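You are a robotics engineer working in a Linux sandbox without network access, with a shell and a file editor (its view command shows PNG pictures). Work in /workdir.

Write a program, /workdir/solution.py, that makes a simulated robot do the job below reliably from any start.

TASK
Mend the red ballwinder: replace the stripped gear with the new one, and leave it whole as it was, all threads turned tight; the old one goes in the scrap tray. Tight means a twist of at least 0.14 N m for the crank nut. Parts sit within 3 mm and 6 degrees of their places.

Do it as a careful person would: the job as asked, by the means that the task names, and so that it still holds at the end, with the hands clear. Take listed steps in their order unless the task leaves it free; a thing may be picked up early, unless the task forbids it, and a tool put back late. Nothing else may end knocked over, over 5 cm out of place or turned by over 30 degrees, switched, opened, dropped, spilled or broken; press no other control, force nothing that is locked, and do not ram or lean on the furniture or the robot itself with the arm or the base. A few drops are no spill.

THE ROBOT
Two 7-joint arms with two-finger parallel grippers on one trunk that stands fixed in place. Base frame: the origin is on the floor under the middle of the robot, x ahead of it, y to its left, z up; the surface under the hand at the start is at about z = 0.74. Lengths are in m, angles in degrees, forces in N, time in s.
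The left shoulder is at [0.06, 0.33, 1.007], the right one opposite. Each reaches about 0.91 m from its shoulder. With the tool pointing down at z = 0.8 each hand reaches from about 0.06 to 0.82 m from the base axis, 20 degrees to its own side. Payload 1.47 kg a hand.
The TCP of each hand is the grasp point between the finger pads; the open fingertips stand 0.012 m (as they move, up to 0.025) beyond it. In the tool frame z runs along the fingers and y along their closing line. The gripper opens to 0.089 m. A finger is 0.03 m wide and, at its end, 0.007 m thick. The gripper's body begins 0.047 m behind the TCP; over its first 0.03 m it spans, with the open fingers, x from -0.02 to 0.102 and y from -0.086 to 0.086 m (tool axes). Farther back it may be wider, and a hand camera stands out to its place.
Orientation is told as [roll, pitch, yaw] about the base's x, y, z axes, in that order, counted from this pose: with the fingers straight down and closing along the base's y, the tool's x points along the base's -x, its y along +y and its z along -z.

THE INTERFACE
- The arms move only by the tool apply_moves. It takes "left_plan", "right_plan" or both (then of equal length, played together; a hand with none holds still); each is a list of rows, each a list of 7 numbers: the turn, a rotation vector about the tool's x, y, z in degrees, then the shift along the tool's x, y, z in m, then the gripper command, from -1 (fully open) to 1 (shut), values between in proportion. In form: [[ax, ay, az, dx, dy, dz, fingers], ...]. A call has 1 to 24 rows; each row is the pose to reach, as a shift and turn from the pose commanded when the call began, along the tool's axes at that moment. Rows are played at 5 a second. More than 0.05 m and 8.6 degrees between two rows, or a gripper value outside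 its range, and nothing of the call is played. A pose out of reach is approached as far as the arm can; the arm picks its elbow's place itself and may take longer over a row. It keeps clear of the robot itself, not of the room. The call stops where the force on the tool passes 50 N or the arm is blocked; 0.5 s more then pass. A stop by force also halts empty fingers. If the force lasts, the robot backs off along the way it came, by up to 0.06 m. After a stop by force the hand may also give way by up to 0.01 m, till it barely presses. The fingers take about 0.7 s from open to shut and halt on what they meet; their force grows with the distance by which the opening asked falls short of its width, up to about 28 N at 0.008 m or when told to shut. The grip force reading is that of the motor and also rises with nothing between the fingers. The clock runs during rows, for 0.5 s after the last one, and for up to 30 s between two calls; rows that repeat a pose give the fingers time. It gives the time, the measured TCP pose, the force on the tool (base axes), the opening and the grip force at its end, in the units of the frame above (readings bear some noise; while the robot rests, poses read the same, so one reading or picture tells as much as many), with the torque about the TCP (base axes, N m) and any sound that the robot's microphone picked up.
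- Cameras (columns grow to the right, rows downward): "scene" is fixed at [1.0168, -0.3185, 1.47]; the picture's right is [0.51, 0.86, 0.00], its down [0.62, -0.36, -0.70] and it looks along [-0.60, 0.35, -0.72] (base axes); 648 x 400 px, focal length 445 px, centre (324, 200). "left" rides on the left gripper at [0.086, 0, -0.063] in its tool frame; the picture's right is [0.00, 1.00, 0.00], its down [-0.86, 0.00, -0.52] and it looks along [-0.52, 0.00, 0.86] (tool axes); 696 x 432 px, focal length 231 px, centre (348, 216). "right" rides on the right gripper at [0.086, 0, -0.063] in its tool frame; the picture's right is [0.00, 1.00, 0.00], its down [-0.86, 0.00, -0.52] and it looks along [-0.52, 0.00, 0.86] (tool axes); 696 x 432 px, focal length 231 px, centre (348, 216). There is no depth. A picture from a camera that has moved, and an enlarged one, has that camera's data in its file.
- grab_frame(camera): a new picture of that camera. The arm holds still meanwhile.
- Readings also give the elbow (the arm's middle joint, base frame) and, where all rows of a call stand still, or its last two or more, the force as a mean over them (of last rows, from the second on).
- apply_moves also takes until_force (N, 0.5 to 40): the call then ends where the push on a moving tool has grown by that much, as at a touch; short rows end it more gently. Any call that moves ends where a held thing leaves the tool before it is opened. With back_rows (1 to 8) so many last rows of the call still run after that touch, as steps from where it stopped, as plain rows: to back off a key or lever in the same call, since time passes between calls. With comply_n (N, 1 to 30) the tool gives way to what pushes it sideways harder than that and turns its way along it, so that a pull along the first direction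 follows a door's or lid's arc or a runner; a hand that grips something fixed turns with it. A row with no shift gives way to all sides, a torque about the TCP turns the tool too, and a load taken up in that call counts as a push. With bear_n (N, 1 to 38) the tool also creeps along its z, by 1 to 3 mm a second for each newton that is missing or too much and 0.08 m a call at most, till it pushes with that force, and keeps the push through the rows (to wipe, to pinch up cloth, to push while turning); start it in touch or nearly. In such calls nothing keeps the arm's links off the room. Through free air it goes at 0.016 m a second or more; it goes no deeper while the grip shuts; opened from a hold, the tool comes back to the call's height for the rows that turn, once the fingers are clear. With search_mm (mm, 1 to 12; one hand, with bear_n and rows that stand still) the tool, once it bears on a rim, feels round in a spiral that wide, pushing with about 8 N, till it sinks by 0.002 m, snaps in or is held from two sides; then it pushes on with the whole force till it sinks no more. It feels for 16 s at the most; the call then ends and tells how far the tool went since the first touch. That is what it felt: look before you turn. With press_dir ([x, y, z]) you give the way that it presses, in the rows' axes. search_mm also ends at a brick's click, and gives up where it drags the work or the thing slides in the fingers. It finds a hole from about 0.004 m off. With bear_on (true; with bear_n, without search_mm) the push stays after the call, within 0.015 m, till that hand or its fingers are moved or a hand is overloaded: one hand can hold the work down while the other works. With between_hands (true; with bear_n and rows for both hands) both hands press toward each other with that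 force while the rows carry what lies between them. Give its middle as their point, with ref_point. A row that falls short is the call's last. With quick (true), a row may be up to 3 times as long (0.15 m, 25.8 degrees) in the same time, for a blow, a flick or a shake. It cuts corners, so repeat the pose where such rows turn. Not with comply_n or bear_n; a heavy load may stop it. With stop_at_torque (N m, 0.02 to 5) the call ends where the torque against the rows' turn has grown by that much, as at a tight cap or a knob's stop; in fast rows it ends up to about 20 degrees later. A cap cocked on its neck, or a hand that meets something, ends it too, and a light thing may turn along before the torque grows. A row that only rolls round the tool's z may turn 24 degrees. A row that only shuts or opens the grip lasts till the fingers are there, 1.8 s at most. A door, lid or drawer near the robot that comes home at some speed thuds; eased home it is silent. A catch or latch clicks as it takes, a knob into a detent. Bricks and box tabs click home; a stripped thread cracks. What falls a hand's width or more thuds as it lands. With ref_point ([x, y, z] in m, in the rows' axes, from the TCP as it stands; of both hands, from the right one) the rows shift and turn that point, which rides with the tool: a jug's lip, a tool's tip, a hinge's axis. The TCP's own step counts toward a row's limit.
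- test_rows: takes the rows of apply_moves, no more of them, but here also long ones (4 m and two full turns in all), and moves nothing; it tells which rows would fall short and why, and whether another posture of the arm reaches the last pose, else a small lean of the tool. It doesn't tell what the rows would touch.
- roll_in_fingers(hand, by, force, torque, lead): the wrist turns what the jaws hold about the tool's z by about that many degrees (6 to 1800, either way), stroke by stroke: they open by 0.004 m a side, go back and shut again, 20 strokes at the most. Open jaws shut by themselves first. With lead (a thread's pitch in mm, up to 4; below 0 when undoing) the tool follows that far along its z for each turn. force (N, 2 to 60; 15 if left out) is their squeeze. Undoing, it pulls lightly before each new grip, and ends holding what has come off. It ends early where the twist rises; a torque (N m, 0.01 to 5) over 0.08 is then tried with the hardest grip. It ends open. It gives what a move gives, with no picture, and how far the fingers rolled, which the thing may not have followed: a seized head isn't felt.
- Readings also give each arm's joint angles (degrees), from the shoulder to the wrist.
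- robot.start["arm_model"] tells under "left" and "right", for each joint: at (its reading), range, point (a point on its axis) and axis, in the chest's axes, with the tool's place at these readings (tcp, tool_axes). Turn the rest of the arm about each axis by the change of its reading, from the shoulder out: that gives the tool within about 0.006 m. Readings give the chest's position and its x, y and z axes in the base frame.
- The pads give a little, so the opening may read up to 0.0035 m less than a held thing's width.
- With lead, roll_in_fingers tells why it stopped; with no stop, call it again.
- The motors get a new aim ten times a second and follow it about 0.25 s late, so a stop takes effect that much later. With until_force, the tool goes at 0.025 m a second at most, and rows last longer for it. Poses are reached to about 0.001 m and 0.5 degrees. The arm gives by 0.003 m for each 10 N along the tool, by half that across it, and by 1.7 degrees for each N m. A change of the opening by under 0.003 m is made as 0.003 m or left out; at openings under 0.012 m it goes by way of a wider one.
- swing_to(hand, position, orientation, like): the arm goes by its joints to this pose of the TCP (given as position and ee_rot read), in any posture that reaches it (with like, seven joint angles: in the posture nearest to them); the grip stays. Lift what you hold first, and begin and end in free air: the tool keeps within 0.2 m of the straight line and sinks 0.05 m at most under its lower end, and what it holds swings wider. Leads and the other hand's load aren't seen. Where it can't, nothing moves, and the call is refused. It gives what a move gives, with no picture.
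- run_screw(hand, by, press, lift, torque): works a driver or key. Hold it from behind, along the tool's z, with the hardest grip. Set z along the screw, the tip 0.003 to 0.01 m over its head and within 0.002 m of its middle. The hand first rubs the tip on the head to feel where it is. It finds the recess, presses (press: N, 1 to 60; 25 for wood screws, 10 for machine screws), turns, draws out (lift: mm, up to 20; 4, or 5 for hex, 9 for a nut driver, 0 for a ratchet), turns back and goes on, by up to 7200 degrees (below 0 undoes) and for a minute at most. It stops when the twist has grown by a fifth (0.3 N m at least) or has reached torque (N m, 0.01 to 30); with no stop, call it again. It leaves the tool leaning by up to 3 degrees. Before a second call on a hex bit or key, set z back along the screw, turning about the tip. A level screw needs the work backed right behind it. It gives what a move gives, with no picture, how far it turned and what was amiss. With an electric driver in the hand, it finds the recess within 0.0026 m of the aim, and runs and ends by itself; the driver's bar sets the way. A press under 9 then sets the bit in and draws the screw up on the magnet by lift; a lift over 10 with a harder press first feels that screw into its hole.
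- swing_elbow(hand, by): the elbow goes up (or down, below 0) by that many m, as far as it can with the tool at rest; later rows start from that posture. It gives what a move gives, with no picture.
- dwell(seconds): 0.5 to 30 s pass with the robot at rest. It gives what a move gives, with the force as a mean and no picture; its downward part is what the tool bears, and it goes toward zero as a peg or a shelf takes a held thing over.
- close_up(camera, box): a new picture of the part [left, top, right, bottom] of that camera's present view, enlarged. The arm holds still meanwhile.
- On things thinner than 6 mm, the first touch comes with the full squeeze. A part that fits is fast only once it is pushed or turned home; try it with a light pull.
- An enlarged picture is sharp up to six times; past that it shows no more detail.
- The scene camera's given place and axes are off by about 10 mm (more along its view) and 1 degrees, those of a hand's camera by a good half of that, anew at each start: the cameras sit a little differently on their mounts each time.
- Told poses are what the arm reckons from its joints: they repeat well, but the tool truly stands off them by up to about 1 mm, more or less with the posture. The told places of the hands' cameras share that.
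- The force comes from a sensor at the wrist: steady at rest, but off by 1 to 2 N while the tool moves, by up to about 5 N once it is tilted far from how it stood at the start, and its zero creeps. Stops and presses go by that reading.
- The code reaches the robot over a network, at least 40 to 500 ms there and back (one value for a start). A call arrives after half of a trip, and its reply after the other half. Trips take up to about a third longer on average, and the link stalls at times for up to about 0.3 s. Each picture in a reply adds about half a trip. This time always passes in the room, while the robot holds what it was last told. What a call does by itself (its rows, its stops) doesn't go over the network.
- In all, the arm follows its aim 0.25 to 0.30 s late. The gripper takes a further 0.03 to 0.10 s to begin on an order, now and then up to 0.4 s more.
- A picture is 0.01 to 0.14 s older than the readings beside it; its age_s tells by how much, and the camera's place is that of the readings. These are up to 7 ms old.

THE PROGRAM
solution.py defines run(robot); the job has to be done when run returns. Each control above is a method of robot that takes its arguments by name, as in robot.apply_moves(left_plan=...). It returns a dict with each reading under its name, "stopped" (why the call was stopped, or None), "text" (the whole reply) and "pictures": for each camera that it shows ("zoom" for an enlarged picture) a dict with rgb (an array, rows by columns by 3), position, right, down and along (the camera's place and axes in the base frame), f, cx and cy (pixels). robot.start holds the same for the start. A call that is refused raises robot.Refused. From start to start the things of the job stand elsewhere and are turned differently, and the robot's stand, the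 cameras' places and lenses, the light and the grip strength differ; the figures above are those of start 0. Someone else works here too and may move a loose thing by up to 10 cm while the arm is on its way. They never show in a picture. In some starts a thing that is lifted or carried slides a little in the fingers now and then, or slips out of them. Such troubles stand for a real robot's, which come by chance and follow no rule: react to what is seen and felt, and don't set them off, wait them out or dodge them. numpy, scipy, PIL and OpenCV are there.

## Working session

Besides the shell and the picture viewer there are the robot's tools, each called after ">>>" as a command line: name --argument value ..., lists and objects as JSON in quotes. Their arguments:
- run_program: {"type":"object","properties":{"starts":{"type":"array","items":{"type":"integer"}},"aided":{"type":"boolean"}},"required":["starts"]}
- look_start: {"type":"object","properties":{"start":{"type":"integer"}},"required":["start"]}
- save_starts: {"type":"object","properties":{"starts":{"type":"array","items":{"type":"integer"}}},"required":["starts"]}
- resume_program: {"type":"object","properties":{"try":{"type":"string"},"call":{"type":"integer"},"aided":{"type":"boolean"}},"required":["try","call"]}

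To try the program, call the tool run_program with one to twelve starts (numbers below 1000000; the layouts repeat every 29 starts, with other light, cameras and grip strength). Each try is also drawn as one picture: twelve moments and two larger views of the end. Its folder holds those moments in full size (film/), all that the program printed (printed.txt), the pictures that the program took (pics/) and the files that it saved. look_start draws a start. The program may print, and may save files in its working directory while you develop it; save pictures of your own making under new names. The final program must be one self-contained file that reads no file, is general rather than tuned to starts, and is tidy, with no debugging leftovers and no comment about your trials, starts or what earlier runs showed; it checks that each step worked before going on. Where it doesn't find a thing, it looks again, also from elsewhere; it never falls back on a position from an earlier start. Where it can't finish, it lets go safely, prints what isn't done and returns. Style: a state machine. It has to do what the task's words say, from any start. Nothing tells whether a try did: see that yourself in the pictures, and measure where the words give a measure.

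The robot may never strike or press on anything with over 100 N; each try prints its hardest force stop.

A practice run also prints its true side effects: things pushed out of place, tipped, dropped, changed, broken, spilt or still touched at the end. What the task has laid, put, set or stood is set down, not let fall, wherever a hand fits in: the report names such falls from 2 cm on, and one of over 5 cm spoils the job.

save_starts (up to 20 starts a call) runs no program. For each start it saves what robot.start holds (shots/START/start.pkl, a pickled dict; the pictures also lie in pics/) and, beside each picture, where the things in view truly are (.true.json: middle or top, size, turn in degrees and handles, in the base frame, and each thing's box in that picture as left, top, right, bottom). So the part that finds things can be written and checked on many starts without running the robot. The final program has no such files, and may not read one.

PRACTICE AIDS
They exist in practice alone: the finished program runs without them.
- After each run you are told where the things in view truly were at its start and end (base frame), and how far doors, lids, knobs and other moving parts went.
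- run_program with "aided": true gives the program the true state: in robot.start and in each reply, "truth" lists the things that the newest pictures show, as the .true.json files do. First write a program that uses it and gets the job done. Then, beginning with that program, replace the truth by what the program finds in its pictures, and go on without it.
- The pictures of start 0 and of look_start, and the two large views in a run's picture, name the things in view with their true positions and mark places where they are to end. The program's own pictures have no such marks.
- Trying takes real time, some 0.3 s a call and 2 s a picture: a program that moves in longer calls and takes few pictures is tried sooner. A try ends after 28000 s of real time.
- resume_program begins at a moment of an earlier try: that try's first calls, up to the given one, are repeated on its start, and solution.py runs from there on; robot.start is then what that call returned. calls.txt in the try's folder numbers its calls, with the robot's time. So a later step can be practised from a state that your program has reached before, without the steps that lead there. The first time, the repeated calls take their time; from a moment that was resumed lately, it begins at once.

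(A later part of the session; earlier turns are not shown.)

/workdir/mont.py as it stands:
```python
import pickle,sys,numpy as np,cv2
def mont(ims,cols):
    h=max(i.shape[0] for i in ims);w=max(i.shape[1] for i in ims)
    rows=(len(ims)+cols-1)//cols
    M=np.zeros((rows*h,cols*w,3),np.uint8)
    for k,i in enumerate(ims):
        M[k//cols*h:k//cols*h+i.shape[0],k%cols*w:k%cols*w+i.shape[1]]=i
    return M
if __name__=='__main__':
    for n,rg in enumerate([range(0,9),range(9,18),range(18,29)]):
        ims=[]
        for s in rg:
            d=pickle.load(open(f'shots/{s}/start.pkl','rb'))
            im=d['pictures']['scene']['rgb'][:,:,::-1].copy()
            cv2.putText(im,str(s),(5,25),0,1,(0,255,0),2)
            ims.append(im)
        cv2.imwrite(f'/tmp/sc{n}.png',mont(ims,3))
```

```bash
cd /workdir && cat src/d_bench.py src/e_job.py
```

```text
# ---------------------------------------------------------------- the things on the bench

def rests(height, yaw_step, yaw_range, lean=0.0):
    """Ways to lie: the origin's height over the table, and the turns to try there."""
    return height, [turn(z=yaw) @ turn(x=lean) for yaw in np.arange(0, yaw_range, yaw_step)]


def leaning_rests(height, lean, yaws):
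    return height, [turn(*(lean * heading(way))) @ turn(z=yaw) for way in range(0, 360, 30) for yaw in yaws]


@dataclass(frozen=True)
class Kind:
    shape: Shape
    middle: tuple           # of a ball that holds it
    radius: float
    rests: tuple
    spread: tuple = LOOSE
    lookalikes: tuple = ()  # yaws at which most of its edges fit as well
    seat: float = 0.0       # height on the winder
    seat_yaws: tuple = (0,)
    width: float = 0.0      # between the fingers
    tips: tuple = ()        # where the middle of the fingertips goes
    grip_yaws: tuple = ()


ANY_YAW = tuple(range(0, 360, 15))
GEAR = Kind(gear_shape(), (0, 0, 0.014), 0.03, (rests(0.005, 5, 15), leaning_rests(0.008, 18, (0, 5, 10))),
            lookalikes=(15, 30, 45), seat=0.023, seat_yaws=tuple(range(0, 360, 60)),
            width=0.024, tips=(0, 0, 0.0125), grip_yaws=ANY_YAW)
KINDS = {
    "winder": Kind(winder_shape(), (0.012, 0, 0.045), 0.06, (rests(0, 4, 360),), UPRIGHT),
    "tray": Kind(tray_shape(), (0, 0, 0.015), 0.065, (rests(0, 5, 90),), UPRIGHT),
    "old gear": GEAR,
    "new gear": GEAR,
    "guard": Kind(guard_shape(), (0.01, 0, 0.006), 0.06, (rests(0, 4, 360),),
                  seat=0.036, width=0.054, tips=(0.01, 0, 0.0012), grip_yaws=(0, 180)),
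    "crank": Kind(crank_shape(), (0, -0.016, 0.018), 0.042, (rests(0.0037, 6, 360, 13.5),),
                  seat=0.046, width=0.032, tips=(0, 0, 0.003), grip_yaws=(-90, 90)),
    "nut": Kind(nut_shape(), (0, 0, 0.009), 0.018, (rests(0, 360, 360),), (20, 20, 20, 15, 15, 0.001),
                seat=0.0628, seat_yaws=ANY_YAW, width=0.026, tips=(0, 0, 0.0047), grip_yaws=ANY_YAW),
}
FINISHED_STACK = ["new gear", "guard", "crank", "nut"]
TRAY_FLOOR = 0.004
THREAD_LENGTH = 0.0075
GOOD_MATCH = 0.5


def has_its_colour(view, name, pose):
    """Tells things from others of the same outline."""
    if name == "winder":
        sides = [view.colour(pose @ at_height([(x, y) for x in (-45, -25, -5)], 20)) for y in (-38, 38)]
        return any(abs(wrap(hue)) < 22 and saturation > 0.2 for hue, saturation, _ in sides)
    if name == "tray":
        hue, saturation, _ = view.colour(pose @ at_height(circle(33, 16), 4))
        return saturation < 0.22 or not 190 < hue < 260
    if KINDS[name] is GEAR:
        return (view.colour(pose @ at_height(circle(17, 16), 10))[1] < 0.4) == (name == "new gear")
    return True


class Relief:
    """A map of the highest point at each place, with things grown by a margin."""

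    CELL, CORNER, SIZE = 0.002, np.array([0.0, -0.9]), np.array([600, 900])

    def __init__(self, things, margin):
        heights = np.full(self.SIZE[::-1], TABLE, np.float32)
        solids = [pose @ corners for shape, pose in things for corners, _, _ in shape.solids]
        for corners in sorted(solids, key=lambda c: c[:, 2].max()):
            cv2.fillConvexPoly(heights, cv2.convexHull(self.cells(corners)), float(corners[:, 2].max()))
        for shape, pose in things:
            np.maximum.at(heights, tuple(self.cells(pose @ shape.points).T[::-1]), (pose @ shape.points)[:, 2])
        across = 2 * round(margin / self.CELL) + 1
        self.heights = cv2.dilate(heights, cv2.getStructuringElement(cv2.MORPH_ELLIPSE, (across, across)))

    @classmethod
    def cells(cls, points):
        return np.clip(np.rint((points[:, :2] - cls.CORNER) / cls.CELL), 0, cls.SIZE - 1).astype(np.int32)

    def headroom(self, points):
        columns, rows = self.cells(points).T
        return (points[:, 2] - self.heights[rows, columns]).min()


class Bench:
    """Where everything was last seen. The stack lists what is on the spindle, lowest first."""

    def __init__(self):
        self.pose = {"winder": Pose()}
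        self.stack = ["old gear", "guard", "crank", "nut"]
        self.pose.update({name: self.seat(name) for name in self.stack})
        self.bare = np.zeros(Relief.SIZE[::-1], bool)

    def seat(self, name):
        return self.pose["winder"] @ Pose(KINDS[name].seat * UP)

    def off_seat(self, name):
        """A part's pose as seen from its seat."""
        return self.seat(name).inverse @ self.pose[name]

    def is_seated(self, name):
        off = self.off_seat(name)
        height = THREAD_LENGTH + 0.002 if name == "nut" else 0.003 if name == "crank" else 0.0015
        yaw = min(abs(wrap(off.yaw - allowed)) for allowed in KINDS[name].seat_yaws)
        return (np.hypot(*off.p[:2]) < 0.0025 and off.p[2] < height and off.tilt < (9 if name == "crank" else 4)
                and (name == "nut" or yaw < 12))

    def is_scrapped(self):
        if "old gear" in self.stack or not {"old gear", "tray"} <= set(self.pose):
            return False
        x, y, z = self.pose["tray"].inverse @ (self.pose["old gear"] @ GEAR.middle)
        return max(abs(x), abs(y)) < 0.03 and z < 0.033

    def members(self, name):
        return [name, *self.stack] if name == "winder" else [name]

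    def group(self, name):
        if name != "winder":
            return [(KINDS[name].shape, Pose())]
        return [(KINDS[n].shape, self.pose[name].inverse @ self.pose[n]) for n in self.members(name)]

    def things(self, without=()):
        return [(KINDS[name].shape, pose) for name, pose in self.pose.items() if name not in without]

    def note(self, name, pose):
        """Records where a thing is; the stack goes with the winder."""
        if name == "winder":
            motion = pose @ self.pose[name].inverse
            self.pose.update({n: motion @ self.pose[n] for n in self.stack})
        self.pose[name] = pose

    def note_bare_table(self, view):
        """Marks the places that look like the plain table top in this picture."""
        x, y = (np.indices(Relief.SIZE[::-1])[::-1].T * Relief.CELL + Relief.CORNER).T
        image, seen = view.from_above(x, y, TABLE)
        image = cv2.GaussianBlur(image, (0, 0), 1.5) + 10
        tint = image / image.sum(2, keepdims=True)
        near = seen & (np.hypot(x - self.pose["winder"].p[0], y - self.pose["winder"].p[1]) < 0.3)
        if near.any():
            rough = np.abs(np.log(image / cv2.GaussianBlur(image, (0, 0), 5))).max(2) > 0.1
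            self.bare |= seen & ~rough & (np.linalg.norm(tint - np.median(tint[near], 0), axis=2) < 0.06)

    def free_spots(self, name, near):
        """Places on the table with room for a part and the fingers, the best first."""
        room = KINDS[name].radius + 0.025
        taken = Relief(self.things(without=[name]), room).heights > TABLE + MM
        across = round(2 * room / Relief.CELL)
        clutter = 1 - cv2.blur(self.bare.astype(np.float32), (across, across))
        spots = np.array([(x, y, TABLE) for x in np.arange(0.36, 0.76, 0.02) for y in np.arange(-0.4, 0.41, 0.02)])
        columns, rows = Relief.cells(spots).T
        cost = np.linalg.norm((spots - near)[:, :2], axis=1) + 2 * clutter[rows, columns]
        return [spots[i] for i in np.argsort(cost) if not taken[rows[i], columns[i]]]


# ---------------------------------------------------------------- hands and eyes at the bench

SURVEY_PLACES = ((0.50, 0.17), (0.55, 0.40), (0.40, 0.05), (0.62, 0.20))
SURVEY_HEIGHT = 1.02
SWING_HEIGHT = 0.96
SIDE_ROOM = 0.011
HOVER = 0.05


class Worker:
    """Moves the hands about the bench and finds things on it. One hand works at a time."""

    def __init__(self, robot):
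        link = Link(robot)
        self.arms = [Arm(link, "left"), Arm(link, "right")]
        self.bench = Bench()
        self.arms_out = list(self.arms)
        self.part = None    # the name of the part in hand, or next to be taken
        self.held = None    # its pose in the hand's frame while it is held

    # -- moving

    def nearest_arms(self, point):
        return sorted(self.arms, key=lambda arm: np.linalg.norm(point - arm.shoulder))

    def withdraw(self, arm):
        """Takes a hand up and out of the way."""
        if arm.pose.p[2] < SWING_HEIGHT - 0.01:
            self.travel(arm, self.overhead(arm, arm.pose))
        place = arm.shoulder + [0.32, 0.03 * arm.sign, 0.07]
        arm.swing(place, arm.outward(place) + 50 * arm.sign)
        self.arms_out.remove(arm)

    @staticmethod
    def overhead(arm, hand):
        """A level pose high over this one, drawn in as far as the reach asks."""
        place = np.array([*hand.p[:2], max(SWING_HEIGHT, hand.p[2])])
        while arm.spare_reach(Pose(place)) < 0.025:
            place -= 0.005 * heading(arm.outward(place))
        return Pose(place, turn(z=arm.outward(place) + np.clip(arm.wrist_angle(hand), 20, 340)))

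    def go(self, arm, goal):
        """Makes this the working hand and takes it to goal."""
        for other in [a for a in self.arms_out if a is not arm]:
            self.withdraw(other)
        self.arm = arm
        if arm not in self.arms_out:
            self.arms_out.append(arm)
            above = self.overhead(arm, goal)
            arm.swing(above.p, above.yaw)
        self.travel(arm, goal)

    def travel(self, arm, goal):
        """Goes over everything on the bench: high with an empty hand, low with a part."""
        ground = Relief(self.bench.things(), 0.01)
        body = hand_shape(round(arm.opening, 3), True).surface
        if self.held:
            body = np.vstack([body, self.held @ KINDS[self.part].shape.surface])
        start, way = arm.aim, (goal.p - arm.aim.p) * [1, 1, 0]
        floors = (0.0,) if np.linalg.norm(way) < 0.05 else (0.03,) if self.held else (0.125, 0.085, 0.035)
        for floor in floors:
            routes = [self.route(arm, start, goal, aside * heading(bearing(way) + 90), body, ground, TABLE + floor)
                      for aside in (0, 0.06, -0.06, 0.12, -0.12, 0.18, -0.18)]
            routes = [route for route in routes if route]
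            if routes:
                return arm.move(*min(routes, key=self.route_cost), step=0.025 if self.held else 0.035)
        raise Setback(f"no clear way for the {arm.side} hand")

    @staticmethod
    def route_cost(route):
        steps = np.diff([pose.p for pose in route], axis=0)
        return np.linalg.norm(steps * [1, 1, 2], axis=1).sum()

    @staticmethod
    def route(arm, start, goal, aside, body, ground, floor):
        line = [start, *arm.between(start, goal, 0.022 if not aside.any() else 0.012)]
        bulge = np.sin(np.linspace(0, np.pi, len(line)))
        line = [pose.shifted(aside * k) for pose, k in zip(line, bulge)]
        lowest = []
        for pose in line:
            points = pose @ body
            lowest.append(pose.p[2] + max(0.004 - ground.headroom(points), floor - points[:, 2].min()))
        lowest = np.maximum(lowest, min(start.p[2], goal.p[2]))
        padded = np.pad(lowest, 1, "edge")
        lowest = np.max([padded[:-2], lowest, padded[2:]], axis=0)
        heights = np.minimum(np.maximum.accumulate(lowest), np.maximum.accumulate(lowest[::-1])[::-1])
        path = [Pose([*pose.p[:2], z], pose.R) for pose, z in zip(line, heights)]
        if all(arm.spare_reach(pose) > 0 for pose in path[1:-1] + path[:1] * (len(path) > 2) + path[-1:]):
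            return [path[0], *path, path[-1], goal] if len(path) > 2 else [*path, goal]
        return None

    # -- seeing

    def in_the_way(self, without):
        things = self.bench.things(without)
        return things + [(KINDS[self.part].shape, self.arm.pose @ self.held)] if self.held else things

    def recognise(self, view, name, near, half=0.015):
        """Fits a thing in a close-up, round the pose `near`; gives (match, pose)."""
        kind, group = KINDS[name], self.bench.group(name)
        others = self.in_the_way(self.bench.members(name))
        guesses = [near]
        for height, turns in kind.rests:
            guesses += view.search(group, np.array([*near.p[:2], TABLE + height]), half, turns, kind.radius / 35, 2)
        match, pose = view.best_fit(group, guesses, kind.spread, others)
        if kind.lookalikes:
            twins = [pose @ Pose(R=turn(z=yaw)) for yaw in (0, *kind.lookalikes)]
            match, pose = view.best_fit(group, twins, kind.spread, others, 1.5)
        lowest = (pose @ kind.shape.surface)[:, 2].min() - TABLE
        plausible = abs(lowest) < 0.004 if kind.spread is UPRIGHT else -0.004 < lowest < 0.06
        return (match if plausible and has_its_colour(view, name, pose) else 0.0), pose

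    def see(self, name):
        """Measures a thing from where the hand is; False if it isn't where it was."""
        name = "winder" if name in self.bench.stack else name
        kind, pose = KINDS[name], self.bench.pose[name]
        view = self.arm.view(pose @ kind.middle, kind.radius + 0.008)
        match, pose = self.recognise(view, name, pose)
        if match < GOOD_MATCH:
            return False
        self.bench.note(name, pose)
        return self.see_stack(view) if name == "winder" else True

    def see_stack(self, view):
        """Measures the winder's fixed parts, then each loose one that shows."""
        bench = self.bench
        _, pose = view.fit([(KINDS["winder"].shape, Pose())], bench.pose["winder"],
                           (0.1, 0.1, 0.03, 0.01, 0.01, 0.1), self.in_the_way(["winder"]), 0.5)
        bench.pose["winder"] = pose
        for name in bench.stack[::-1][:2]:
            last, seat = bench.pose[name], bench.seat(name)
            guesses = [last, seat, last.shifted(0.002 * UP), last.shifted(-0.002 * UP)]
            if name == "crank":
                guesses += [seat @ Pose(R=turn(z=yaw)) @ Pose((0, 0.001, 0.0012), turn(x=6)) for yaw in (-4, 0, 4)]
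            spread = KINDS[name].spread if name == bench.stack[-1] or name == "crank" else (0.1,) * 5 + (1,)
            match, pose = view.best_fit(bench.group(name), guesses, spread, self.in_the_way([name]), 1.5)
            if match > GOOD_MATCH - 0.1:
                bench.pose[name] = pose
            elif name == bench.stack[-1] and not self.held:
                return False
        return True

    def see_held(self):
        """Measures how the part lies in the fingers."""
        arm, kind = self.arm, KINDS[self.part]
        self.check_grip()
        hand = arm.pose
        view = arm.view(hand @ self.held @ kind.middle, kind.radius + 0.004)
        pivot = Pose(self.held @ kind.tips + 0.005 * UP)
        guesses = [hand @ pivot @ Pose.step([x, 0, z, 0, pitch, 0]) @ pivot.inverse @ self.held
                   for x in (0, -3, 3) for z in (0, -3, -6) for pitch in (0, -7, 7, -14, 14)]
        match, pose = view.best_fit(self.bench.group(self.part), guesses, kind.spread)
        if match < GOOD_MATCH:
            raise Setback(f"can't make out the {self.part} in the hand")
        self.held = hand.inverse @ pose

    def check_grip(self):
        if self.arm.opening < KINDS[self.part].width - 0.008:
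            raise Setback(f"the {self.part} slipped out of the fingers")

    def spot(self, name, around, half):
        """Searches the whole picture for a thing, and checks the likeliest places in close-ups."""
        kind, group, view = KINDS[name], self.bench.group(name), self.arm.view()
        guesses = []
        for height, turns in kind.rests:
            guesses += view.search(group, np.array([*around[:2], TABLE + height]), half, turns, kind.radius / 22, 6)
        fits = sorted((view.fit(group, guess, kind.spread, slack=4) for guess in guesses), key=lambda f: -f[0])
        tried = []
        for match, pose in fits:
            if len(tried) == 3 or match < 0.35:
                break
            if has_its_colour(view, name, pose) and all(np.linalg.norm(pose.p - p) > 0.02 for p in tried):
                tried.append(pose.p)
                match, pose = self.recognise(self.arm.view(pose @ kind.middle, kind.radius + 0.015), name, pose)
                if match > GOOD_MATCH:
                    self.bench.note(name, pose)
                    return True
        return False

    def find(self, name, near=None):
        """Looks for a thing round `near`, then over the whole table from several places."""
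        lookouts = []
        if near is not None:
            arm = self.arm if self.held else self.nearest_arms(near)[0]
            angle = np.clip(arm.wrist_angle(arm.pose), 40, 320)
            lookouts += [(arm, arm.viewpoint(np.array([*near[:2], TABLE]), 0.23, a), near, 0.17)
                         for a in (angle, angle + (130 if angle < 180 else -130))]
        for (x, y), arm in itertools.product(SURVEY_PLACES, [self.arm] if self.held else self.arms):
            place = np.array([x, y * arm.sign, SURVEY_HEIGHT])
            hand = Pose(place, turn(z=arm.outward(place) + 180 - 150 * arm.sign))
            lookouts.append((arm, hand, place + [0.1, 0, 0], 0.3))
        for arm, hand, around, half in lookouts:
            self.go(arm, hand)
            if self.spot(name, around, half):
                return
        raise Setback(f"can't find the {name}")
```

```bash
cd /workdir && cat solution.py; cat dev/tv.py; cat dev/e4.py; cat dev/e5.py; ls runs/007_start0 runs/007_start0/* | head -80
```

```text
import pickle, time
import cv2
import numpy as np
from scipy.spatial.transform import Rotation
DOWN=np.diag([-1.,1,-1])
def turn(v): return Rotation.from_rotvec(np.asarray(v,float),degrees=True).as_matrix()
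def rotvec(R): return Rotation.from_matrix(R).as_rotvec(degrees=True)
def wrap(a,period=360.): return (a+period/2)%period-period/2
def axes(yaw,lean=(0,0,0)): return turn(lean)@turn([0,0,yaw])@DOWN
def split(R):
    up=-R[:,2]; c=np.cross([0,0,1.],up); s=np.linalg.norm(c)
    lean=c/s*np.degrees(np.arctan2(s,up[2])) if s>1e-9 else np.zeros(3)
    F=turn(-lean)@R@DOWN
    return np.degrees(np.arctan2(F[1,0],F[0,0])),lean
def tip(w): return 0.0253-(0.0485-np.sqrt(0.0485**2-((w-0.023)/2)**2))
class Link:
    def __init__(s,robot): s.robot=robot; s.now=robot.start
    def call(s,name,**k):
        r=getattr(s.robot,name)(**k)
        if 'left_position' in r: s.now=r
        return r
class Arm:
    def __init__(s,link,side):
        s.link=link; s.side=side; s.sign=1 if side=='left' else -1
        s.shoulder=np.array([0.06,0.33*s.sign,1.007]); s.grip=-1.; s.sync()
    def read(s,k): return s.link.now[s.side+'_'+k]
    @property
    def p(s): return np.array(s.read('position'))
    @property
    def R(s): return Rotation.from_euler('xyz',s.read('ee_rot'),degrees=True).as_matrix()@DOWN
    def sync(s): s.aim=(s.p,s.R)
    def azimuth(s,p): return np.degrees(np.arctan2(p[1]-s.shoulder[1],p[0]-s.shoulder[0]))
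    def joints(s,p,yaw):
        r=np.hypot(*(p-s.shoulder)[:2])-0.076; z=p[2]+0.2468-s.shoulder[2]
        a,b=0.2977,0.3512; d=min(np.hypot(r,z),a+b-1e-4)
        e=np.degrees(np.arctan2(r,z)-np.arccos((a*a+d*d-b*b)/(2*a*d)))
        q2=e-10.16; q4=180-np.degrees(np.arccos((a*a+b*b-d*d)/(2*a*b)))+10.16+12.77
        az=s.azimuth(p)
        return [-s.sign*az,q2,0,q4,0,180-q2-q4,s.sign*((yaw-az)%360-180)]
    def swing(s,p,yaw):
        p=np.array(p,float)
        r=s.link.call('swing_to',hand=s.side,position=p.tolist(),orientation=[0,0,float(wrap(yaw))],like=[float(q) for q in s.joints(p,yaw)])
        s.sync(); return r
    def move(s,p=None,R=None,width=None,step=0.045,hold=0,**k):
        p0,R0=s.aim
        p=p0 if p is None else np.array(p,float); R=R0 if R is None else R
        if width is not None: s.grip=float(np.clip(1-2*width/0.0888,-1,1))
        y0,l0=split(R0); y1,l1=split(R)
        now=180+s.sign*s.read('joint angles')[6]
        want=(y1-s.azimuth(p))%360+s.azimuth(p)-now-s.azimuth(p0)
        dy=wrap(y1-y0)
        if abs(dy)>12: dy=want+wrap(y1-y0-want)
        n=int(max(1,np.ceil(np.linalg.norm(p-p0)/step),np.ceil((abs(dy)+np.linalg.norm(l1-l0))/8.2)))
        poses=[(p0+(p-p0)*i/n,axes(y0+dy*i/n,l0+(l1-l0)*i/n)) for i in range(1,n+1)]
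        poses+=[poses[-1]]*hold
        while poses:
            part,poses=poses[:20],poses[20:]
            p0,R0=s.aim
            rows=[[*map(float,rotvec(R0.T@Ri)),*map(float,R0.T@(pi-p0)),s.grip] for pi,Ri in part]
            r=s.link.call('apply_moves',**{s.side+'_plan':rows},**k)
            s.aim=part[-1]
            if r['stopped'] or np.linalg.norm(s.p-s.aim[0])>0.004: s.sync(); return r
        return r
    def settle(s,p,R,n=3,tol=0.0003,log=False):
        for i in range(n):
            e=p-s.p; a=rotvec(R@s.R.T)
            if log: print('   err',(e*1000).round(1),a.round(2))
            if np.linalg.norm(e)<tol and np.linalg.norm(a)<0.25: break
            s.sync(); s.move(p,R)
    def show(s,tag=''):
        r=s.link.now
        print(tag,'t',r['time_s'],*[f"{a} {s.read(k)}" for a,k in [('p','position'),('r','ee_rot'),('F','wrist_force'),('T','wrist_torque'),('w','gripper_width'),('q','joint angles')]],'stop',r['stopped'])
    def pic(s,tag,box=None):
        r=s.link.robot.grab_frame(camera=s.side) if box is None else s.link.robot.close_up(camera=s.side,box=[int(b) for b in box])
        P=dict(r['pictures'][s.side if box is None else 'zoom']); P['tool']=(s.p,s.R); P['side']=s.side; P['width']=s.read('gripper_width'); P['truth']=r.get('truth'); P['q']=s.read('joint angles')
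        P['keys']=list(r.keys())
        pickle.dump(P,open(f'my_{tag}.pkl','wb')); cv2.imwrite(f'my_{tag}.png',P['rgb'][:,:,::-1]); return P
    def snap(s,tag,X,half):
        C=s.R@np.array([[0,1,0],[-.856,0,-.517],[-.517,0,.856]]).T
        d=C.T@(X-s.p-s.R@[0.086,0,-0.063]); u=np.array([348,216])+231.3*d[:2]/d[2]; k=min(231.3*half/d[2],215)
        u=np.clip(u,[k*1.611,k],[696-k*1.611,432-k])
        return s.pic(tag,[u[0]-k*1.611,u[1]-k,u[0]+k*1.611,u[1]+k])
def truth(r):
    return {x['name']:x for x in r['truth'] if 'centre' in x}
def run(robot):
    t0=time.time()
    L=Link(robot); A={h:Arm(L,h) for h in ('left','right')}
    T=truth(robot.start)
    for a in A.values():
        a.swing([0.52,0.2*a.sign,1.02],0); a.show('swing'); print(a.joints(a.p,0))
    print('real',time.time()-t0)
    for a in A.values():
        P=a.pic('over_'+a.side); T.update(truth(P))
    print('real',time.time()-t0)
    for a in A.values():
        a.move([0.45,0.45*a.sign,1.08],axes(40*a.sign+a.azimuth([0.45,0.45*a.sign]))); a.show('park')
    nut=np.array(T['crank nut']['centre']); G=np.array(T['gear guard']['centre'])
    near=lambda X: A['left' if X[1]>0 else 'right']
    a=near(nut); az=a.azimuth(nut); u=np.array([np.cos(np.radians(az)),np.sin(np.radians(az)),0])
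    for i,(psi,z,back) in enumerate([(40,0.96,0.06),(40,0.9,0.01),(130,0.9,0.01),(220,0.9,0.01),(310,0.9,0.01),(310,0.94,0.05)]):
        psi=psi if a.sign>0 else 360-psi
        a.move(np.array([*nut[:2],z])-u*back,axes(az+psi)); a.show('cal')
        P=a.snap(f'cal{i}',G,0.065)
    print('real',time.time()-t0,P['keys'])
    for d in ([0,0,-0.01],[0.02,0,0],[0,0.03,0],[-0.03,-0.03,0.01]):
        p=a.aim[0]+d; R=a.aim[1]; a.move(p,R); a.settle(p,R,5,0.0002,True); print()
    print('real',time.time()-t0)
    N=np.array(T['new gear']['centre']); b=near(N)
    if b is not a: a.move([0.45,0.45*a.sign,1.08],axes(40*a.sign+a.azimuth([0.45,0.45*a.sign])))
    az=b.azimuth(N); u=np.array([np.cos(np.radians(az)),np.sin(np.radians(az)),0])
    for i,(psi,z,back) in enumerate([(40,0.93,0.07),(40,0.88,0.02),(160,0.88,0.02),(280,0.88,0.02)]):
        psi=psi if b.sign>0 else 360-psi
        b.move(np.array([*N[:2],z])-u*back,axes(az+psi)); b.show('ng')
        P=b.snap(f'ng{i}',N,0.05)
    print('real',time.time()-t0)
import sys,pickle,glob,time,json
sys.path.insert(0,'/workdir'); from mont import mont
exec(open('/workdir/src/a_geo.py').read()+open('/workdir/src/b_vis.py').read())
np.set_printoptions(precision=4,suppress=True,linewidth=170)
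def load(f,mount=Pose(),width=None,tool=None):
    P=pickle.load(open(f,'rb')); w=P.get('width',width or .0888)
    tool=Pose(*P['tool']) if 'tool' in P else tool or Pose([0,0,5])
    v=View(P,mount,(gripper_shape(w,False),tool)); v.P=P; v.name='/'.join(f.split('/')[-2:]).replace('my_','').replace('.pkl','')
    v.T={t['name']:t for t in (P.get('truth') or []) if 'centre' in t}
    return v
def draw(v,group,pose,others=(),sc=1,im=None,txt=''):
    if im is None: im=cv2.resize(v.P['rgb'][:,:,::-1].copy(),None,fx=sc,fy=sc,interpolation=cv2.INTER_CUBIC)
    X,u,n=v.edges(group,pose,others)
    if len(X):
        off,w=v.nearest_edges(u,n,3)
        for q,o,ww in zip(u,off,w):
            cv2.circle(im,tuple(((q*sc-.5)*16).astype(int).tolist()),14,(0,255,0) if ww>.3 and abs(o)<1 else (255,0,255) if ww>.3 else (255,128,0),-1,cv2.LINE_AA,4)
    cv2.putText(im,v.name+' '+txt,(3,14),0,.5,(0,255,0),1)
    return im
WS,GS,US,CS,NS,TS=winder_shape(),gear_shape(),guard_shape(),crank_shape(),nut_shape(),tray_shape()
def up(z,*a): return Pose([0,0,z*MM],turn(*a))
ASM=[(WS,Pose()),(US,up(36)),(CS,up(46.3,1.8)),(NS,up(62.8))]
def run(robot):
    b=Bot(robot); h='right'; b.g[h]=1
    S=np.array([0.547,-0.082,0.0]); yaw=55
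    def at(xy,z): return np.array([xy[0],xy[1],z])
    def st(tag,*n):
        b.show(h,tag); print('   ',extra(b.last)); tr(robot.grab_frame(camera=h),*n)
    R=ori(yaw-90)
    b.move(h,at(S,0.89),step=0.01); st('lift','crank nut')
    snap(b,h,b.pos(h)-[0,0,0.02],'nut_in',0.03)
    P1=[0.45,-0.25]
    b.move(h,at(P1,0.89),R)
    b.move(h,at(P1,0.785),R)
    b.move(h,at(P1,0.76),R,until_force=3,step=0.002); st('down','crank nut')
    b.move(h,w=0.04,hold=3); b.move(h,at(P1,0.89)); st('up','crank nut')
    look(b,h,at(S,0.80),'bare1',0.16,yaw-90,0,0.04)
    look(b,h,at(S,0.80),'bare1s',0.2,yaw,-35,0.04)
    b.move(h,at(S,0.89),R,w=0.044)
    b.move(h,at(S,0.7885+tip(0.032)),R,step=0.01); st('at crank','ballwinder crank')
    b.move(h,w=0,hold=3); st('gripped','ballwinder crank')
    snap(b,h,at(S,0.795),'cr0',0.04)
    b.move(h,at(S,0.85),step=0.004); st('lift','ballwinder crank','stripped gear','gear guard')
    b.move(h,at(S,0.89))
    snap(b,h,b.pos(h)-[0,0,0.02],'cr_in',0.04)
    P2=[0.42,-0.13]
    b.move(h,at(P2,0.89),R)
    b.move(h,at(P2,0.785),R)
    b.move(h,at(P2,0.755),R,until_force=3,step=0.002); st('down','ballwinder crank')
    b.move(h,w=0.046,hold=3); b.move(h,at(P2,0.89)); st('up','ballwinder crank')
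    look(b,h,at(P2,0.76),'crank_t',0.16,yaw-90,0,0.04)
    look(b,h,at(P2,0.76),'crank_ts',0.22,yaw,-30,0.04)
    b.move(h,at(P2,0.89),R)
    look(b,h,at(S,0.79),'bare2',0.16,yaw-90,0,0.04)
    look(b,h,at(S,0.79),'bare2t',0.18,yaw-90,25,0.04)
    b.move(h,at(S,0.89),R)
    R2=ori(yaw)
    G=S+0.0095*np.array([np.cos(np.radians(yaw)),np.sin(np.radians(yaw)),0])
    b.move(h,at(G,0.89),R2,w=0.066)
    b.move(h,at(G,0.7755+tip(0.054)),R2,step=0.01); st('at guard','gear guard')
    snap(b,h,at(S,0.78),'gu0',0.05)
    b.move(h,w=0,hold=3); st('gripped','gear guard')
    b.move(h,at(G,0.85),step=0.004); st('lift','gear guard','stripped gear')
    b.move(h,at(G,0.89))
    snap(b,h,b.pos(h)-[0,0,0.02],'gu_in',0.05)
    P3=[0.55,-0.22]
    b.move(h,at(P3,0.89))
    b.move(h,at(P3,0.78))
    b.move(h,at(P3,0.755),until_force=3,step=0.002); st('down','gear guard')
    b.move(h,w=0.066,hold=3); b.move(h,at(P3,0.89)); st('up','gear guard')
    look(b,h,at(P3,0.748),'guard_t',0.2,yaw-90,25,0.05)
    b.move(h,at(S,0.9),R)
    look(b,h,at(G,0.78),'bare3',0.16,yaw-90,0,0.04)
    look(b,h,at(G,0.78),'bare3t',0.18,yaw-90,25,0.04)
    b.move(h,at(S,0.9),R)
    look(b,h,at(G,0.78),'bare3s',0.22,yaw-90,-45,0.04)
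    b.move(h,at(S,0.9),R,w=0.034)
    b.move(h,at(S,0.7745+tip(0.022)),R,step=0.01); st('at gear','stripped gear')
    b.move(h,w=0,hold=3); st('gripped','stripped gear')
    snap(b,h,at(S,0.78),'ge0',0.04)
    b.move(h,at(S,0.86),step=0.004); st('lift','stripped gear')
    b.move(h,at(S,0.89))
    snap(b,h,b.pos(h)-[0,0,0.025],'ge_in',0.04)
    P4=[0.648,-0.279]
    b.move(h,at(P4,0.89))
    b.move(h,at(P4,0.795))
    b.move(h,at(P4,0.765),until_force=3,step=0.002); st('down','stripped gear')
    b.move(h,w=0.034,hold=3); b.move(h,at(P4,0.89)); st('up','stripped gear')
    look(b,h,at(P4,0.76),'old_t',0.18,0,20,0.04)
    b.move(h,at(S,0.9),R,w=0.088)
    look(b,h,at(G,0.78),'bare4',0.16,yaw-90,0,0.04)
    look(b,h,at(G,0.78),'bare4t',0.18,yaw-90,25,0.04)
    b.move(h,at(S,0.9),R,w=0.03)
    look(b,h,at(G,0.78),'bare4s',0.22,yaw-90,-45,0.04)
    b.move(h,at(S,0.9),R)
def run(robot):
    b=Bot(robot); h='right'
    S=np.array([0.5467,-0.082,0.0]); yaw=55
    def at(xy,z): return np.array([xy[0],xy[1],z])
    def st(tag,*n):
        b.show(h,tag); print('   ',extra(b.last)); r=robot.grab_frame(camera=h); tr(r,*n); return truth(r)
    b.move(h,[0.4,-0.35,0.95],ori())
    h='left'
    N=[0.601,0.236]
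    # gear yaw -50 = 10 mod 60 ; tool yaw 10 -> final tool yaw -5 (55-60)
    b.move(h,at(N,0.88),ori(10),w=0.036)
    b.move(h,at(N,0.7605+tip(0.024)),step=0.01); st('at','new gear')
    b.move(h,w=0,hold=3); T=st('grip','new gear')
    b.move(h,at(N,0.89)); T=st('lift','new gear')
    snap(b,h,b.pos(h)-[0,0,0.025],'ng_in',0.04)
    b.move(h,at(S,0.89),ori(-5))
    b.move(h,at(S,0.858),ori(-5)); st('over','new gear')
    snap(b,h,b.pos(h)-[0,0,0.025],'ng_over',0.04)
    b.move(h,at(S,0.795),ori(-5),until_force=6,step=0.003); st('down','new gear','ballwinder base')
    snap(b,h,b.pos(h)-[0,0,0.025],'ng_down',0.04)
    b.move(h,w=0.036,hold=3); b.move(h,at(S,0.89)); st('up','new gear')
    look(b,h,at(S,0.78),'ng_set',0.16,-35,0,0.04)
    b.move(h,[0.4,0.35,0.95],ori())
    h='right'
    P3=[0.55,-0.22]; R2=ori(yaw)
    G=S+0.0095*np.array([np.cos(np.radians(yaw)),np.sin(np.radians(yaw)),0])
    b.move(h,at(P3,0.89),R2,w=0.066); st('above')
    b.move(h,at(P3,0.7415+tip(0.054)),R2,step=0.02); st('at')
    b.move(h,w=0,hold=3); st('grip','gear guard')
    b.move(h,at(P3,0.89)); b.move(h,at(G,0.89),R2); b.move(h,at(G,0.85),R2); st('over','gear guard')
    b.move(h,at(G,0.795),R2,until_force=6,step=0.003); st('down','gear guard','ballwinder base')
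    b.move(h,w=0.066,hold=3); b.move(h,at(G,0.89)); st('up','gear guard')
    R=ori(yaw-90)
    # crank: tilt 13
    u=np.array([np.cos(np.radians(yaw-90)),np.sin(np.radians(yaw-90)),0])
    hub=np.array([0.42,-0.13,0])+0.003*u
    b.move(h,at(hub,0.89),R,w=0.046)
    Rg=ori(yaw-90,7)
    b.move(h,at(hub,0.752)-Rg[:,2]*0.016,Rg,step=0.02); st('at','ballwinder crank')
    b.move(h,w=0,hold=3); st('grip','ballwinder crank')
    b.move(h,at(hub,0.89)); st('lift','ballwinder crank')
    Rp=ori(yaw-90,-6)
    b.move(h,at(S,0.89),Rp); 
    b.move(h,at(S,0.825)-Rp[:,2]*0.016,Rp); st('over','ballwinder crank')
    snap(b,h,b.pos(h)-[0,0,0.02],'cr_over',0.04)
    b.move(h,at(S,0.79)-Rp[:,2]*0.016,Rp,until_force=6,step=0.003); st('down','ballwinder crank','new gear')
    snap(b,h,b.pos(h)-[0,0,0.02],'cr_down',0.04)
    b.move(h,w=0.046,hold=3); b.move(h,at(S,0.89),R); st('up','ballwinder crank')
    P1=[0.45,-0.25]
    b.move(h,at(P1,0.89),R,w=0.04)
    b.move(h,at(P1,0.7445+tip(0.026)),R,step=0.02)
    b.move(h,w=0,hold=3); st('grip','crank nut')
    b.move(h,at(P1,0.89)); b.move(h,at(S,0.89),R); b.move(h,at(S,0.85),R); st('over','crank nut')
    b.move(h,at(S,0.83),R,until_force=4,step=0.002); st('down','crank nut','ballwinder crank')
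    snap(b,h,b.pos(h)-[0,0,0.02],'nut_down',0.04)
    for i in range(5):
        r=b.call('roll_in_fingers',hand=h,by=720,force=20,lead=1.25,torque=0.25); st('roll','crank nut','ballwinder base','ballwinder crank')
        if r['stopped']: break
    b.move(h,at(S,0.89))
    look(b,h,at(S,0.8),'end',0.2,yaw,-30,0.04)
runs/007_start0/calls.txt
runs/007_start0/film.png
runs/007_start0/my_bare1.pkl
runs/007_start0/my_bare1.png
runs/007_start0/my_bare1_full.pkl
runs/007_start0/my_bare1_full.png
runs/007_start0/my_bare1s.pkl
runs/007_start0/my_bare1s.png
runs/007_start0/my_bare1s_full.pkl
runs/007_start0/my_bare1s_full.png
runs/007_start0/my_bare2.pkl
runs/007_start0/my_bare2.png
runs/007_start0/my_bare2_full.pkl
runs/007_start0/my_bare2_full.png
runs/007_start0/my_bare2t.pkl
runs/007_start0/my_bare2t.png
runs/007_start0/my_bare2t_full.pkl
runs/007_start0/my_bare2t_full.png
runs/007_start0/my_bare3.pkl
runs/007_start0/my_bare3.png
runs/007_start0/my_bare3_full.pkl
runs/007_start0/my_bare3_full.png
runs/007_start0/my_bare3s.pkl
runs/007_start0/my_bare3s.png
runs/007_start0/my_bare3s_full.pkl
runs/007_start0/my_bare3s_full.png
runs/007_start0/my_bare3t.pkl
runs/007_start0/my_bare3t.png
runs/007_start0/my_bare3t_full.pkl
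runs/007_start0/my_bare3t_full.png
runs/007_start0/my_bare4.pkl
runs/007_start0/my_bare4.png
runs/007_start0/my_bare4_full.pkl
runs/007_start0/my_bare4_full.png
runs/007_start0/my_bare4s.pkl
runs/007_start0/my_bare4s.png
runs/007_start0/my_bare4s_full.pkl
runs/007_start0/my_bare4s_full.png
runs/007_start0/my_bare4t.pkl
runs/007_start0/my_bare4t.png
runs/007_start0/my_bare4t_full.pkl
runs/007_start0/my_bare4t_full.png
runs/007_start0/my_cr0.pkl
runs/007_start0/my_cr0.png
runs/007_start0/my_cr0_full.pkl
runs/007_start0/my_cr0_full.png
runs/007_start0/my_cr_in.pkl
runs/007_start0/my_cr_in.png
runs/007_start0/my_cr_in_full.pkl
runs/007_start0/my_cr_in_full.png
runs/007_start0/my_crank_t.pkl
runs/007_start0/my_crank_t.png
runs/007_start0/my_crank_t_full.pkl
runs/007_start0/my_crank_t_full.png
runs/007_start0/my_crank_ts.pkl
runs/007_start0/my_crank_ts.png
runs/007_start0/my_crank_ts_full.pkl
runs/007_start0/my_crank_ts_full.png
runs/007_start0/my_ge0.pkl
runs/007_start0/my_ge0.png
runs/007_start0/my_ge0_full.pkl
runs/007_start0/my_ge0_full.png
runs/007_start0/my_ge_in.pkl
runs/007_start0/my_ge_in.png
runs/007_start0/my_ge_in_full.pkl
runs/007_start0/my_ge_in_full.png
runs/007_start0/my_gu0.pkl
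runs/007_start0/my_gu0.png
runs/007_start0/my_gu0_full.pkl
runs/007_start0/my_gu0_full.png
runs/007_start0/my_gu_in.pkl
runs/007_start0/my_gu_in.png
runs/007_start0/my_gu_in_full.pkl
runs/007_start0/my_gu_in_full.png
runs/007_start0/my_guard_t.pkl
runs/007_start0/my_guard_t.png
runs/007_start0/my_guard_t_full.pkl
runs/007_start0/my_guard_t_full.png
runs/007_start0/my_nut_in.pkl
runs/007_start0/my_nut_in.png
```

View /workdir/start0/pics/000_scene.png

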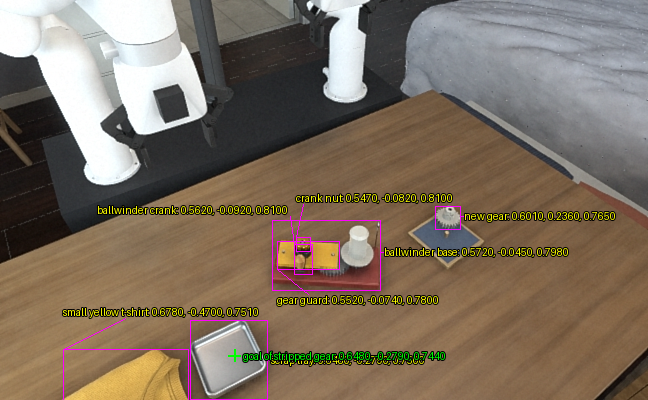

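```bash
cd /workdir && cat m.py tab.py; python3 tab.py | head -70; cd runs/007_start0; python3 ../../m.py 3 0.66 my_bare1s.png my_crank_ts.png my_bare3s.png my_nut_in.png my_cr_in.png my_gu_in.png my_ge_in.png my_old_t.png my_bare4s.png
```

```text
import sys,cv2
from mont import mont
cols=int(sys.argv[1]); sc=float(sys.argv[2])
ims=[]
for f in sys.argv[3:]:
    i=cv2.imread(f)
    if i is None: continue
    i=cv2.resize(i,None,fx=sc,fy=sc,interpolation=cv2.INTER_AREA if sc<1 else cv2.INTER_CUBIC)
    cv2.putText(i,'/'.join(f.split('/')[-2:])[-34:],(3,14),0,0.5,(0,255,0),1); ims.append(i)
cv2.imwrite('/tmp/m.png',mont(ims,cols))
import json,pickle,glob
for s in range(29):
    T={}
    for c in ['scene','left','right']:
        for t in json.load(open(f'shots/{s}/pics/000_{c}.true.json'))['things']:
            if 'centre' in t: T[t['name']]=t
    d=pickle.load(open(f'shots/{s}/start.pkl','rb'))
    print(s,'cam',d['pictures']['scene']['position'],d['pictures']['scene']['f'],d['pictures']['left']['f'],'L',d['left_position'],'R',d['right_position'],d['chest position'])
    for n,t in T.items():
        print('    ',n,t['centre'],t.get('size'),t.get('yaw'),t.get('tilt'),t.get('foot_top_z'))
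0 cam [ 1.0168 -0.3185  1.47  ] 445.0 231.3 L [0.3794, 0.0973, 1.1039] R [0.4538, -0.2325, 1.0367] [0.0002, -0.0, 1.0069]
     ballwinder base [0.572, -0.045, 0.798] [0.2, 0.09, 0.116] 55.0 0 [0.74, 0.856]
     new gear [0.601, 0.236, 0.765] [0.049, 0.049, 0.032] -50.0 0 [0.749, 0.781]
     gear guard [0.552, -0.074, 0.78] [0.111, 0.054, 0.008] 55.0 0 [0.776, 0.784]
     ballwinder crank [0.562, -0.092, 0.81] [0.032, 0.07, 0.049] 55.0 2 [0.785, 0.836]
     crank nut [0.547, -0.082, 0.81] [0.026, 0.026, 0.015] 55.0 0 [0.803, 0.818]
     scrap tray [0.648, -0.279, 0.75] [0.1, 0.1, 0.02] 88.0 0 [0.74, 0.76]
     small yellow t-shirt [0.678, -0.47, 0.751] None None None None
1 cam [ 0.7022 -0.5071  1.3931] 413.5 231.3 L [0.3609, 0.2896, 1.083] R [0.3759, -0.1085, 1.0764] [-0.0, -0.0001, 1.0069]
     ballwinder base [0.693, 0.15, 0.798] [0.2, 0.09, 0.116] 85.0 0 [0.74, 0.856]
     new gear [0.568, 0.404, 0.763] [0.049, 0.049, 0.032] -89.0 18 [0.738, 0.787]
     gear guard [0.69, 0.115, 0.78] [0.111, 0.054, 0.008] 85.0 0 [0.776, 0.784]
     ballwinder crank [0.708, 0.103, 0.81] [0.032, 0.07, 0.049] 85.0 2 [0.785, 0.836]
     crank nut [0.689, 0.105, 0.81] [0.026, 0.026, 0.015] 85.0 0 [0.803, 0.818]
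     stripped gear [0.689, 0.105, 0.779] [0.049, 0.049, 0.032] 85.0 0 [0.763, 0.795]
     repair board [0.64, 0.379, 0.751] [0.11, 0.11, 0.023] 103.0 0 [0.74, 0.763]
2 cam [ 1.2101 -0.1487  1.8394] 549.5 231.3 L [0.3666, 0.1378, 1.1088] R [0.3993, -0.2339, 1.1022] [0.0001, -0.0001, 1.007]
     ballwinder base [0.609, -0.048, 0.798] [0.2, 0.09, 0.116] 66.0 0 [0.74, 0.856]
     new gear [0.638, 0.236, 0.765] [0.049, 0.049, 0.032] 111.0 0 [0.749, 0.781]
     gear guard [0.595, -0.08, 0.78] [0.111, 0.054, 0.008] 66.0 0 [0.776, 0.784]
     ballwinder crank [0.608, -0.097, 0.81] [0.032, 0.07, 0.049] 66.0 2 [0.785, 0.836]
     crank nut [0.591, -0.089, 0.81] [0.026, 0.026, 0.015] 66.0 0 [0.803, 0.818]
     stripped gear [0.591, -0.089, 0.779] [0.049, 0.049, 0.032] 66.0 0 [0.763, 0.795]
     scrap tray [0.633, -0.278, 0.75] [0.1, 0.1, 0.02] 99.0 0 [0.74, 0.76]
3 cam [0.9669 0.5472 1.3294] 430.1 231.3 L [0.3618, 0.1505, 1.1118] R [0.3716, -0.1228, 1.0819] [0.0, 0.0001, 1.0071]
     ballwinder base [0.579, 0.035, 0.798] [0.2, 0.09, 0.116] -77.0 0 [0.74, 0.856]
     new gear [0.666, -0.309, 0.762] [0.049, 0.049, 0.032] -147.0 16 [0.738, 0.786]
     gear guard [0.571, 0.069, 0.78] [0.111, 0.054, 0.008] -77.0 0 [0.776, 0.784]
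     ballwinder crank [0.55, 0.074, 0.81] [0.032, 0.07, 0.049] -77.0 2 [0.785, 0.836]
     crank nut [0.569, 0.079, 0.81] [0.026, 0.026, 0.015] -77.0 0 [0.803, 0.818]
     stripped gear [0.569, 0.079, 0.779] [0.049, 0.049, 0.032] -77.0 0 [0.763, 0.795]
4 cam [ 1.0342 -0.4541  1.3214] 509.4 231.3 L [0.4286, 0.1746, 1.0531] R [0.3729, -0.1185, 1.1069] [-0.0, -0.0001, 1.007]
     ballwinder base [0.695, 0.025, 0.798] [0.2, 0.09, 0.116] 59.0 0 [0.74, 0.856]
     new gear [0.662, 0.261, 0.765] [0.049, 0.049, 0.032] -125.0 0 [0.749, 0.781]
     gear guard [0.676, -0.005, 0.78] [0.111, 0.054, 0.008] 59.0 0 [0.776, 0.784]
     ballwinder crank [0.687, -0.023, 0.81] [0.032, 0.07, 0.049] 59.0 2 [0.785, 0.836]
     crank nut [0.671, -0.013, 0.81] [0.026, 0.026, 0.015] 59.0 0 [0.803, 0.818]
     stripped gear [0.671, -0.013, 0.779] [0.049, 0.049, 0.032] 59.0 0 [0.763, 0.795]
     repair board [0.637, 0.23, 0.751] [0.11, 0.11, 0.023] 94.0 0 [0.74, 0.763]
5 cam [0.924  0.4938 1.4181] 448.2 231.3 L [0.3568, 0.162, 1.1037] R [0.4179, -0.1985, 1.0485] [-0.0, 0.0001, 1.0071]
     ballwinder base [0.643, 0.015, 0.798] [0.2, 0.09, 0.116] 103.0 0 [0.74, 0.856]
     new gear [0.679, 0.217, 0.765] [0.049, 0.049, 0.032] 33.0 0 [0.749, 0.781]
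     gear guard [0.651, -0.019, 0.78] [0.111, 0.054, 0.008] 103.0 0 [0.776, 0.784]
     ballwinder crank [0.672, -0.024, 0.81] [0.032, 0.07, 0.049] 103.0 2 [0.785, 0.836]
     crank nut [0.653, -0.029, 0.81] [0.026, 0.026, 0.015] 103.0 0 [0.803, 0.818]
     stripped gear [0.653, -0.028, 0.779] [0.049, 0.049, 0.032] 103.0 0 [0.763, 0.795]
6 cam [0.8386 0.9691 1.702 ] 549.5 231.3 L [0.3327, 0.2054, 1.1421] R [0.3782, -0.1014, 1.0968] [-0.0, 0.0001, 1.007]
     ballwinder base [0.701, 0.112, 0.798] [0.2, 0.09, 0.116] 113.0 0 [0.74, 0.856]
     new gear [0.588, 0.429, 0.765] [0.049, 0.049, 0.032] -179.0 0 [0.749, 0.781]
     gear guard [0.715, 0.08, 0.78] [0.111, 0.054, 0.008] 113.0 0 [0.776, 0.784]
     ballwinder crank [0.737, 0.078, 0.81] [0.032, 0.07, 0.049] 113.0 2 [0.785, 0.836]
     crank nut [0.719, 0.071, 0.81] [0.026, 0.026, 0.015] 113.0 0 [0.803, 0.818]
     stripped gear [0.719, 0.071, 0.779] [0.049, 0.049, 0.032] 113.0 0 [0.763, 0.795]
7 cam [ 1.1463 -0.1899  1.4428] 471.4 231.3 L [0.4235, 0.187, 1.0357] R [0.3972, -0.237, 1.0622] [-0.0002, 0.0, 1.007]
     ballwinder base [0.577, -0.03, 0.798] [0.2, 0.09, 0.116] 61.0 0 [0.74, 0.856]
     new gear [0.715, 0.259, 0.765] [0.049, 0.049, 0.032] 66.0 0 [0.749, 0.781]
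     gear guard [0.56, -0.061, 0.78] [0.111, 0.054, 0.008] 61.0 0 [0.776, 0.784]
     ballwinder crank [0.572, -0.078, 0.81] [0.032, 0.07, 0.049] 61.0 2 [0.785, 0.836]
     crank nut [0.555, -0.069, 0.81] [0.026, 0.026, 0.015] 61.0 0 [0.803, 0.818]
     stripped gear [0.555, -0.069, 0.779] [0.049, 0.049, 0.032] 61.0 0 [0.763, 0.795]
     repair board [0.696, 0.208, 0.751] [0.11, 0.11, 0.023] 84.0 0 [0.74, 0.763]
     scrap tray [0.693, -0.257, 0.75] [0.1, 0.1, 0.02] 70.0 0 [0.74, 0.76]
8 cam [ 1.1714 -0.2776  1.441 ] 404.0 231.3 L [0.3819, 0.0887, 1.1276] R [0.4009, -0.2316, 1.0957] [-0.0, 0.0, 1.007]
     ballwinder base [0.659, -0.051, 0.798] [0.2, 0.09, 0.116] 122.0 0 [0.74, 0.856]
     new gear [0.747, 0.204, 0.764] [0.049, 0.049, 0.032] 157.0 22 [0.737, 0.79]
     gear guard [0.678, -0.081, 0.78] [0.111, 0.054, 0.008] 122.0 0 [0.776, 0.784]
     ballwinder crank [0.699, -0.079, 0.81] [0.032, 0.07, 0.049] 122.0 2 [0.785, 0.836]
     crank nut [0.683, -0.089, 0.81] [0.026, 0.026, 0.015] 122.0 0 [0.803, 0.818]
     stripped gear [0.683, -0.089, 0.779] [0.049, 0.049, 0.032] 122.0 0 [0.763, 0.795]
9 cam [0.6866 0.3952 1.5005] 444.9 231.3 L [0.3799, 0.0926, 1.1195] R [0.4037, -0.2263, 1.0642] [-0.0001, 0.0001, 1.0069]Traceback (most recent call last):
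  File "/workdir/tab.py", line 10, in <module>
    print('    ',n,t['centre'],t.get('size'),t.get('yaw'),t.get('tilt'),t.get('foot_top_z'))
    ~~~~~^^^^^^^^^^^^^^^^^^^^^^^^^^^^^^^^^^^^^^^^^^^^^^^^^^^^^^^^^^^^^^^^^^^^^^^^^^^^^^^^^^^
BrokenPipeError: [Errno 32] Broken pipe
```

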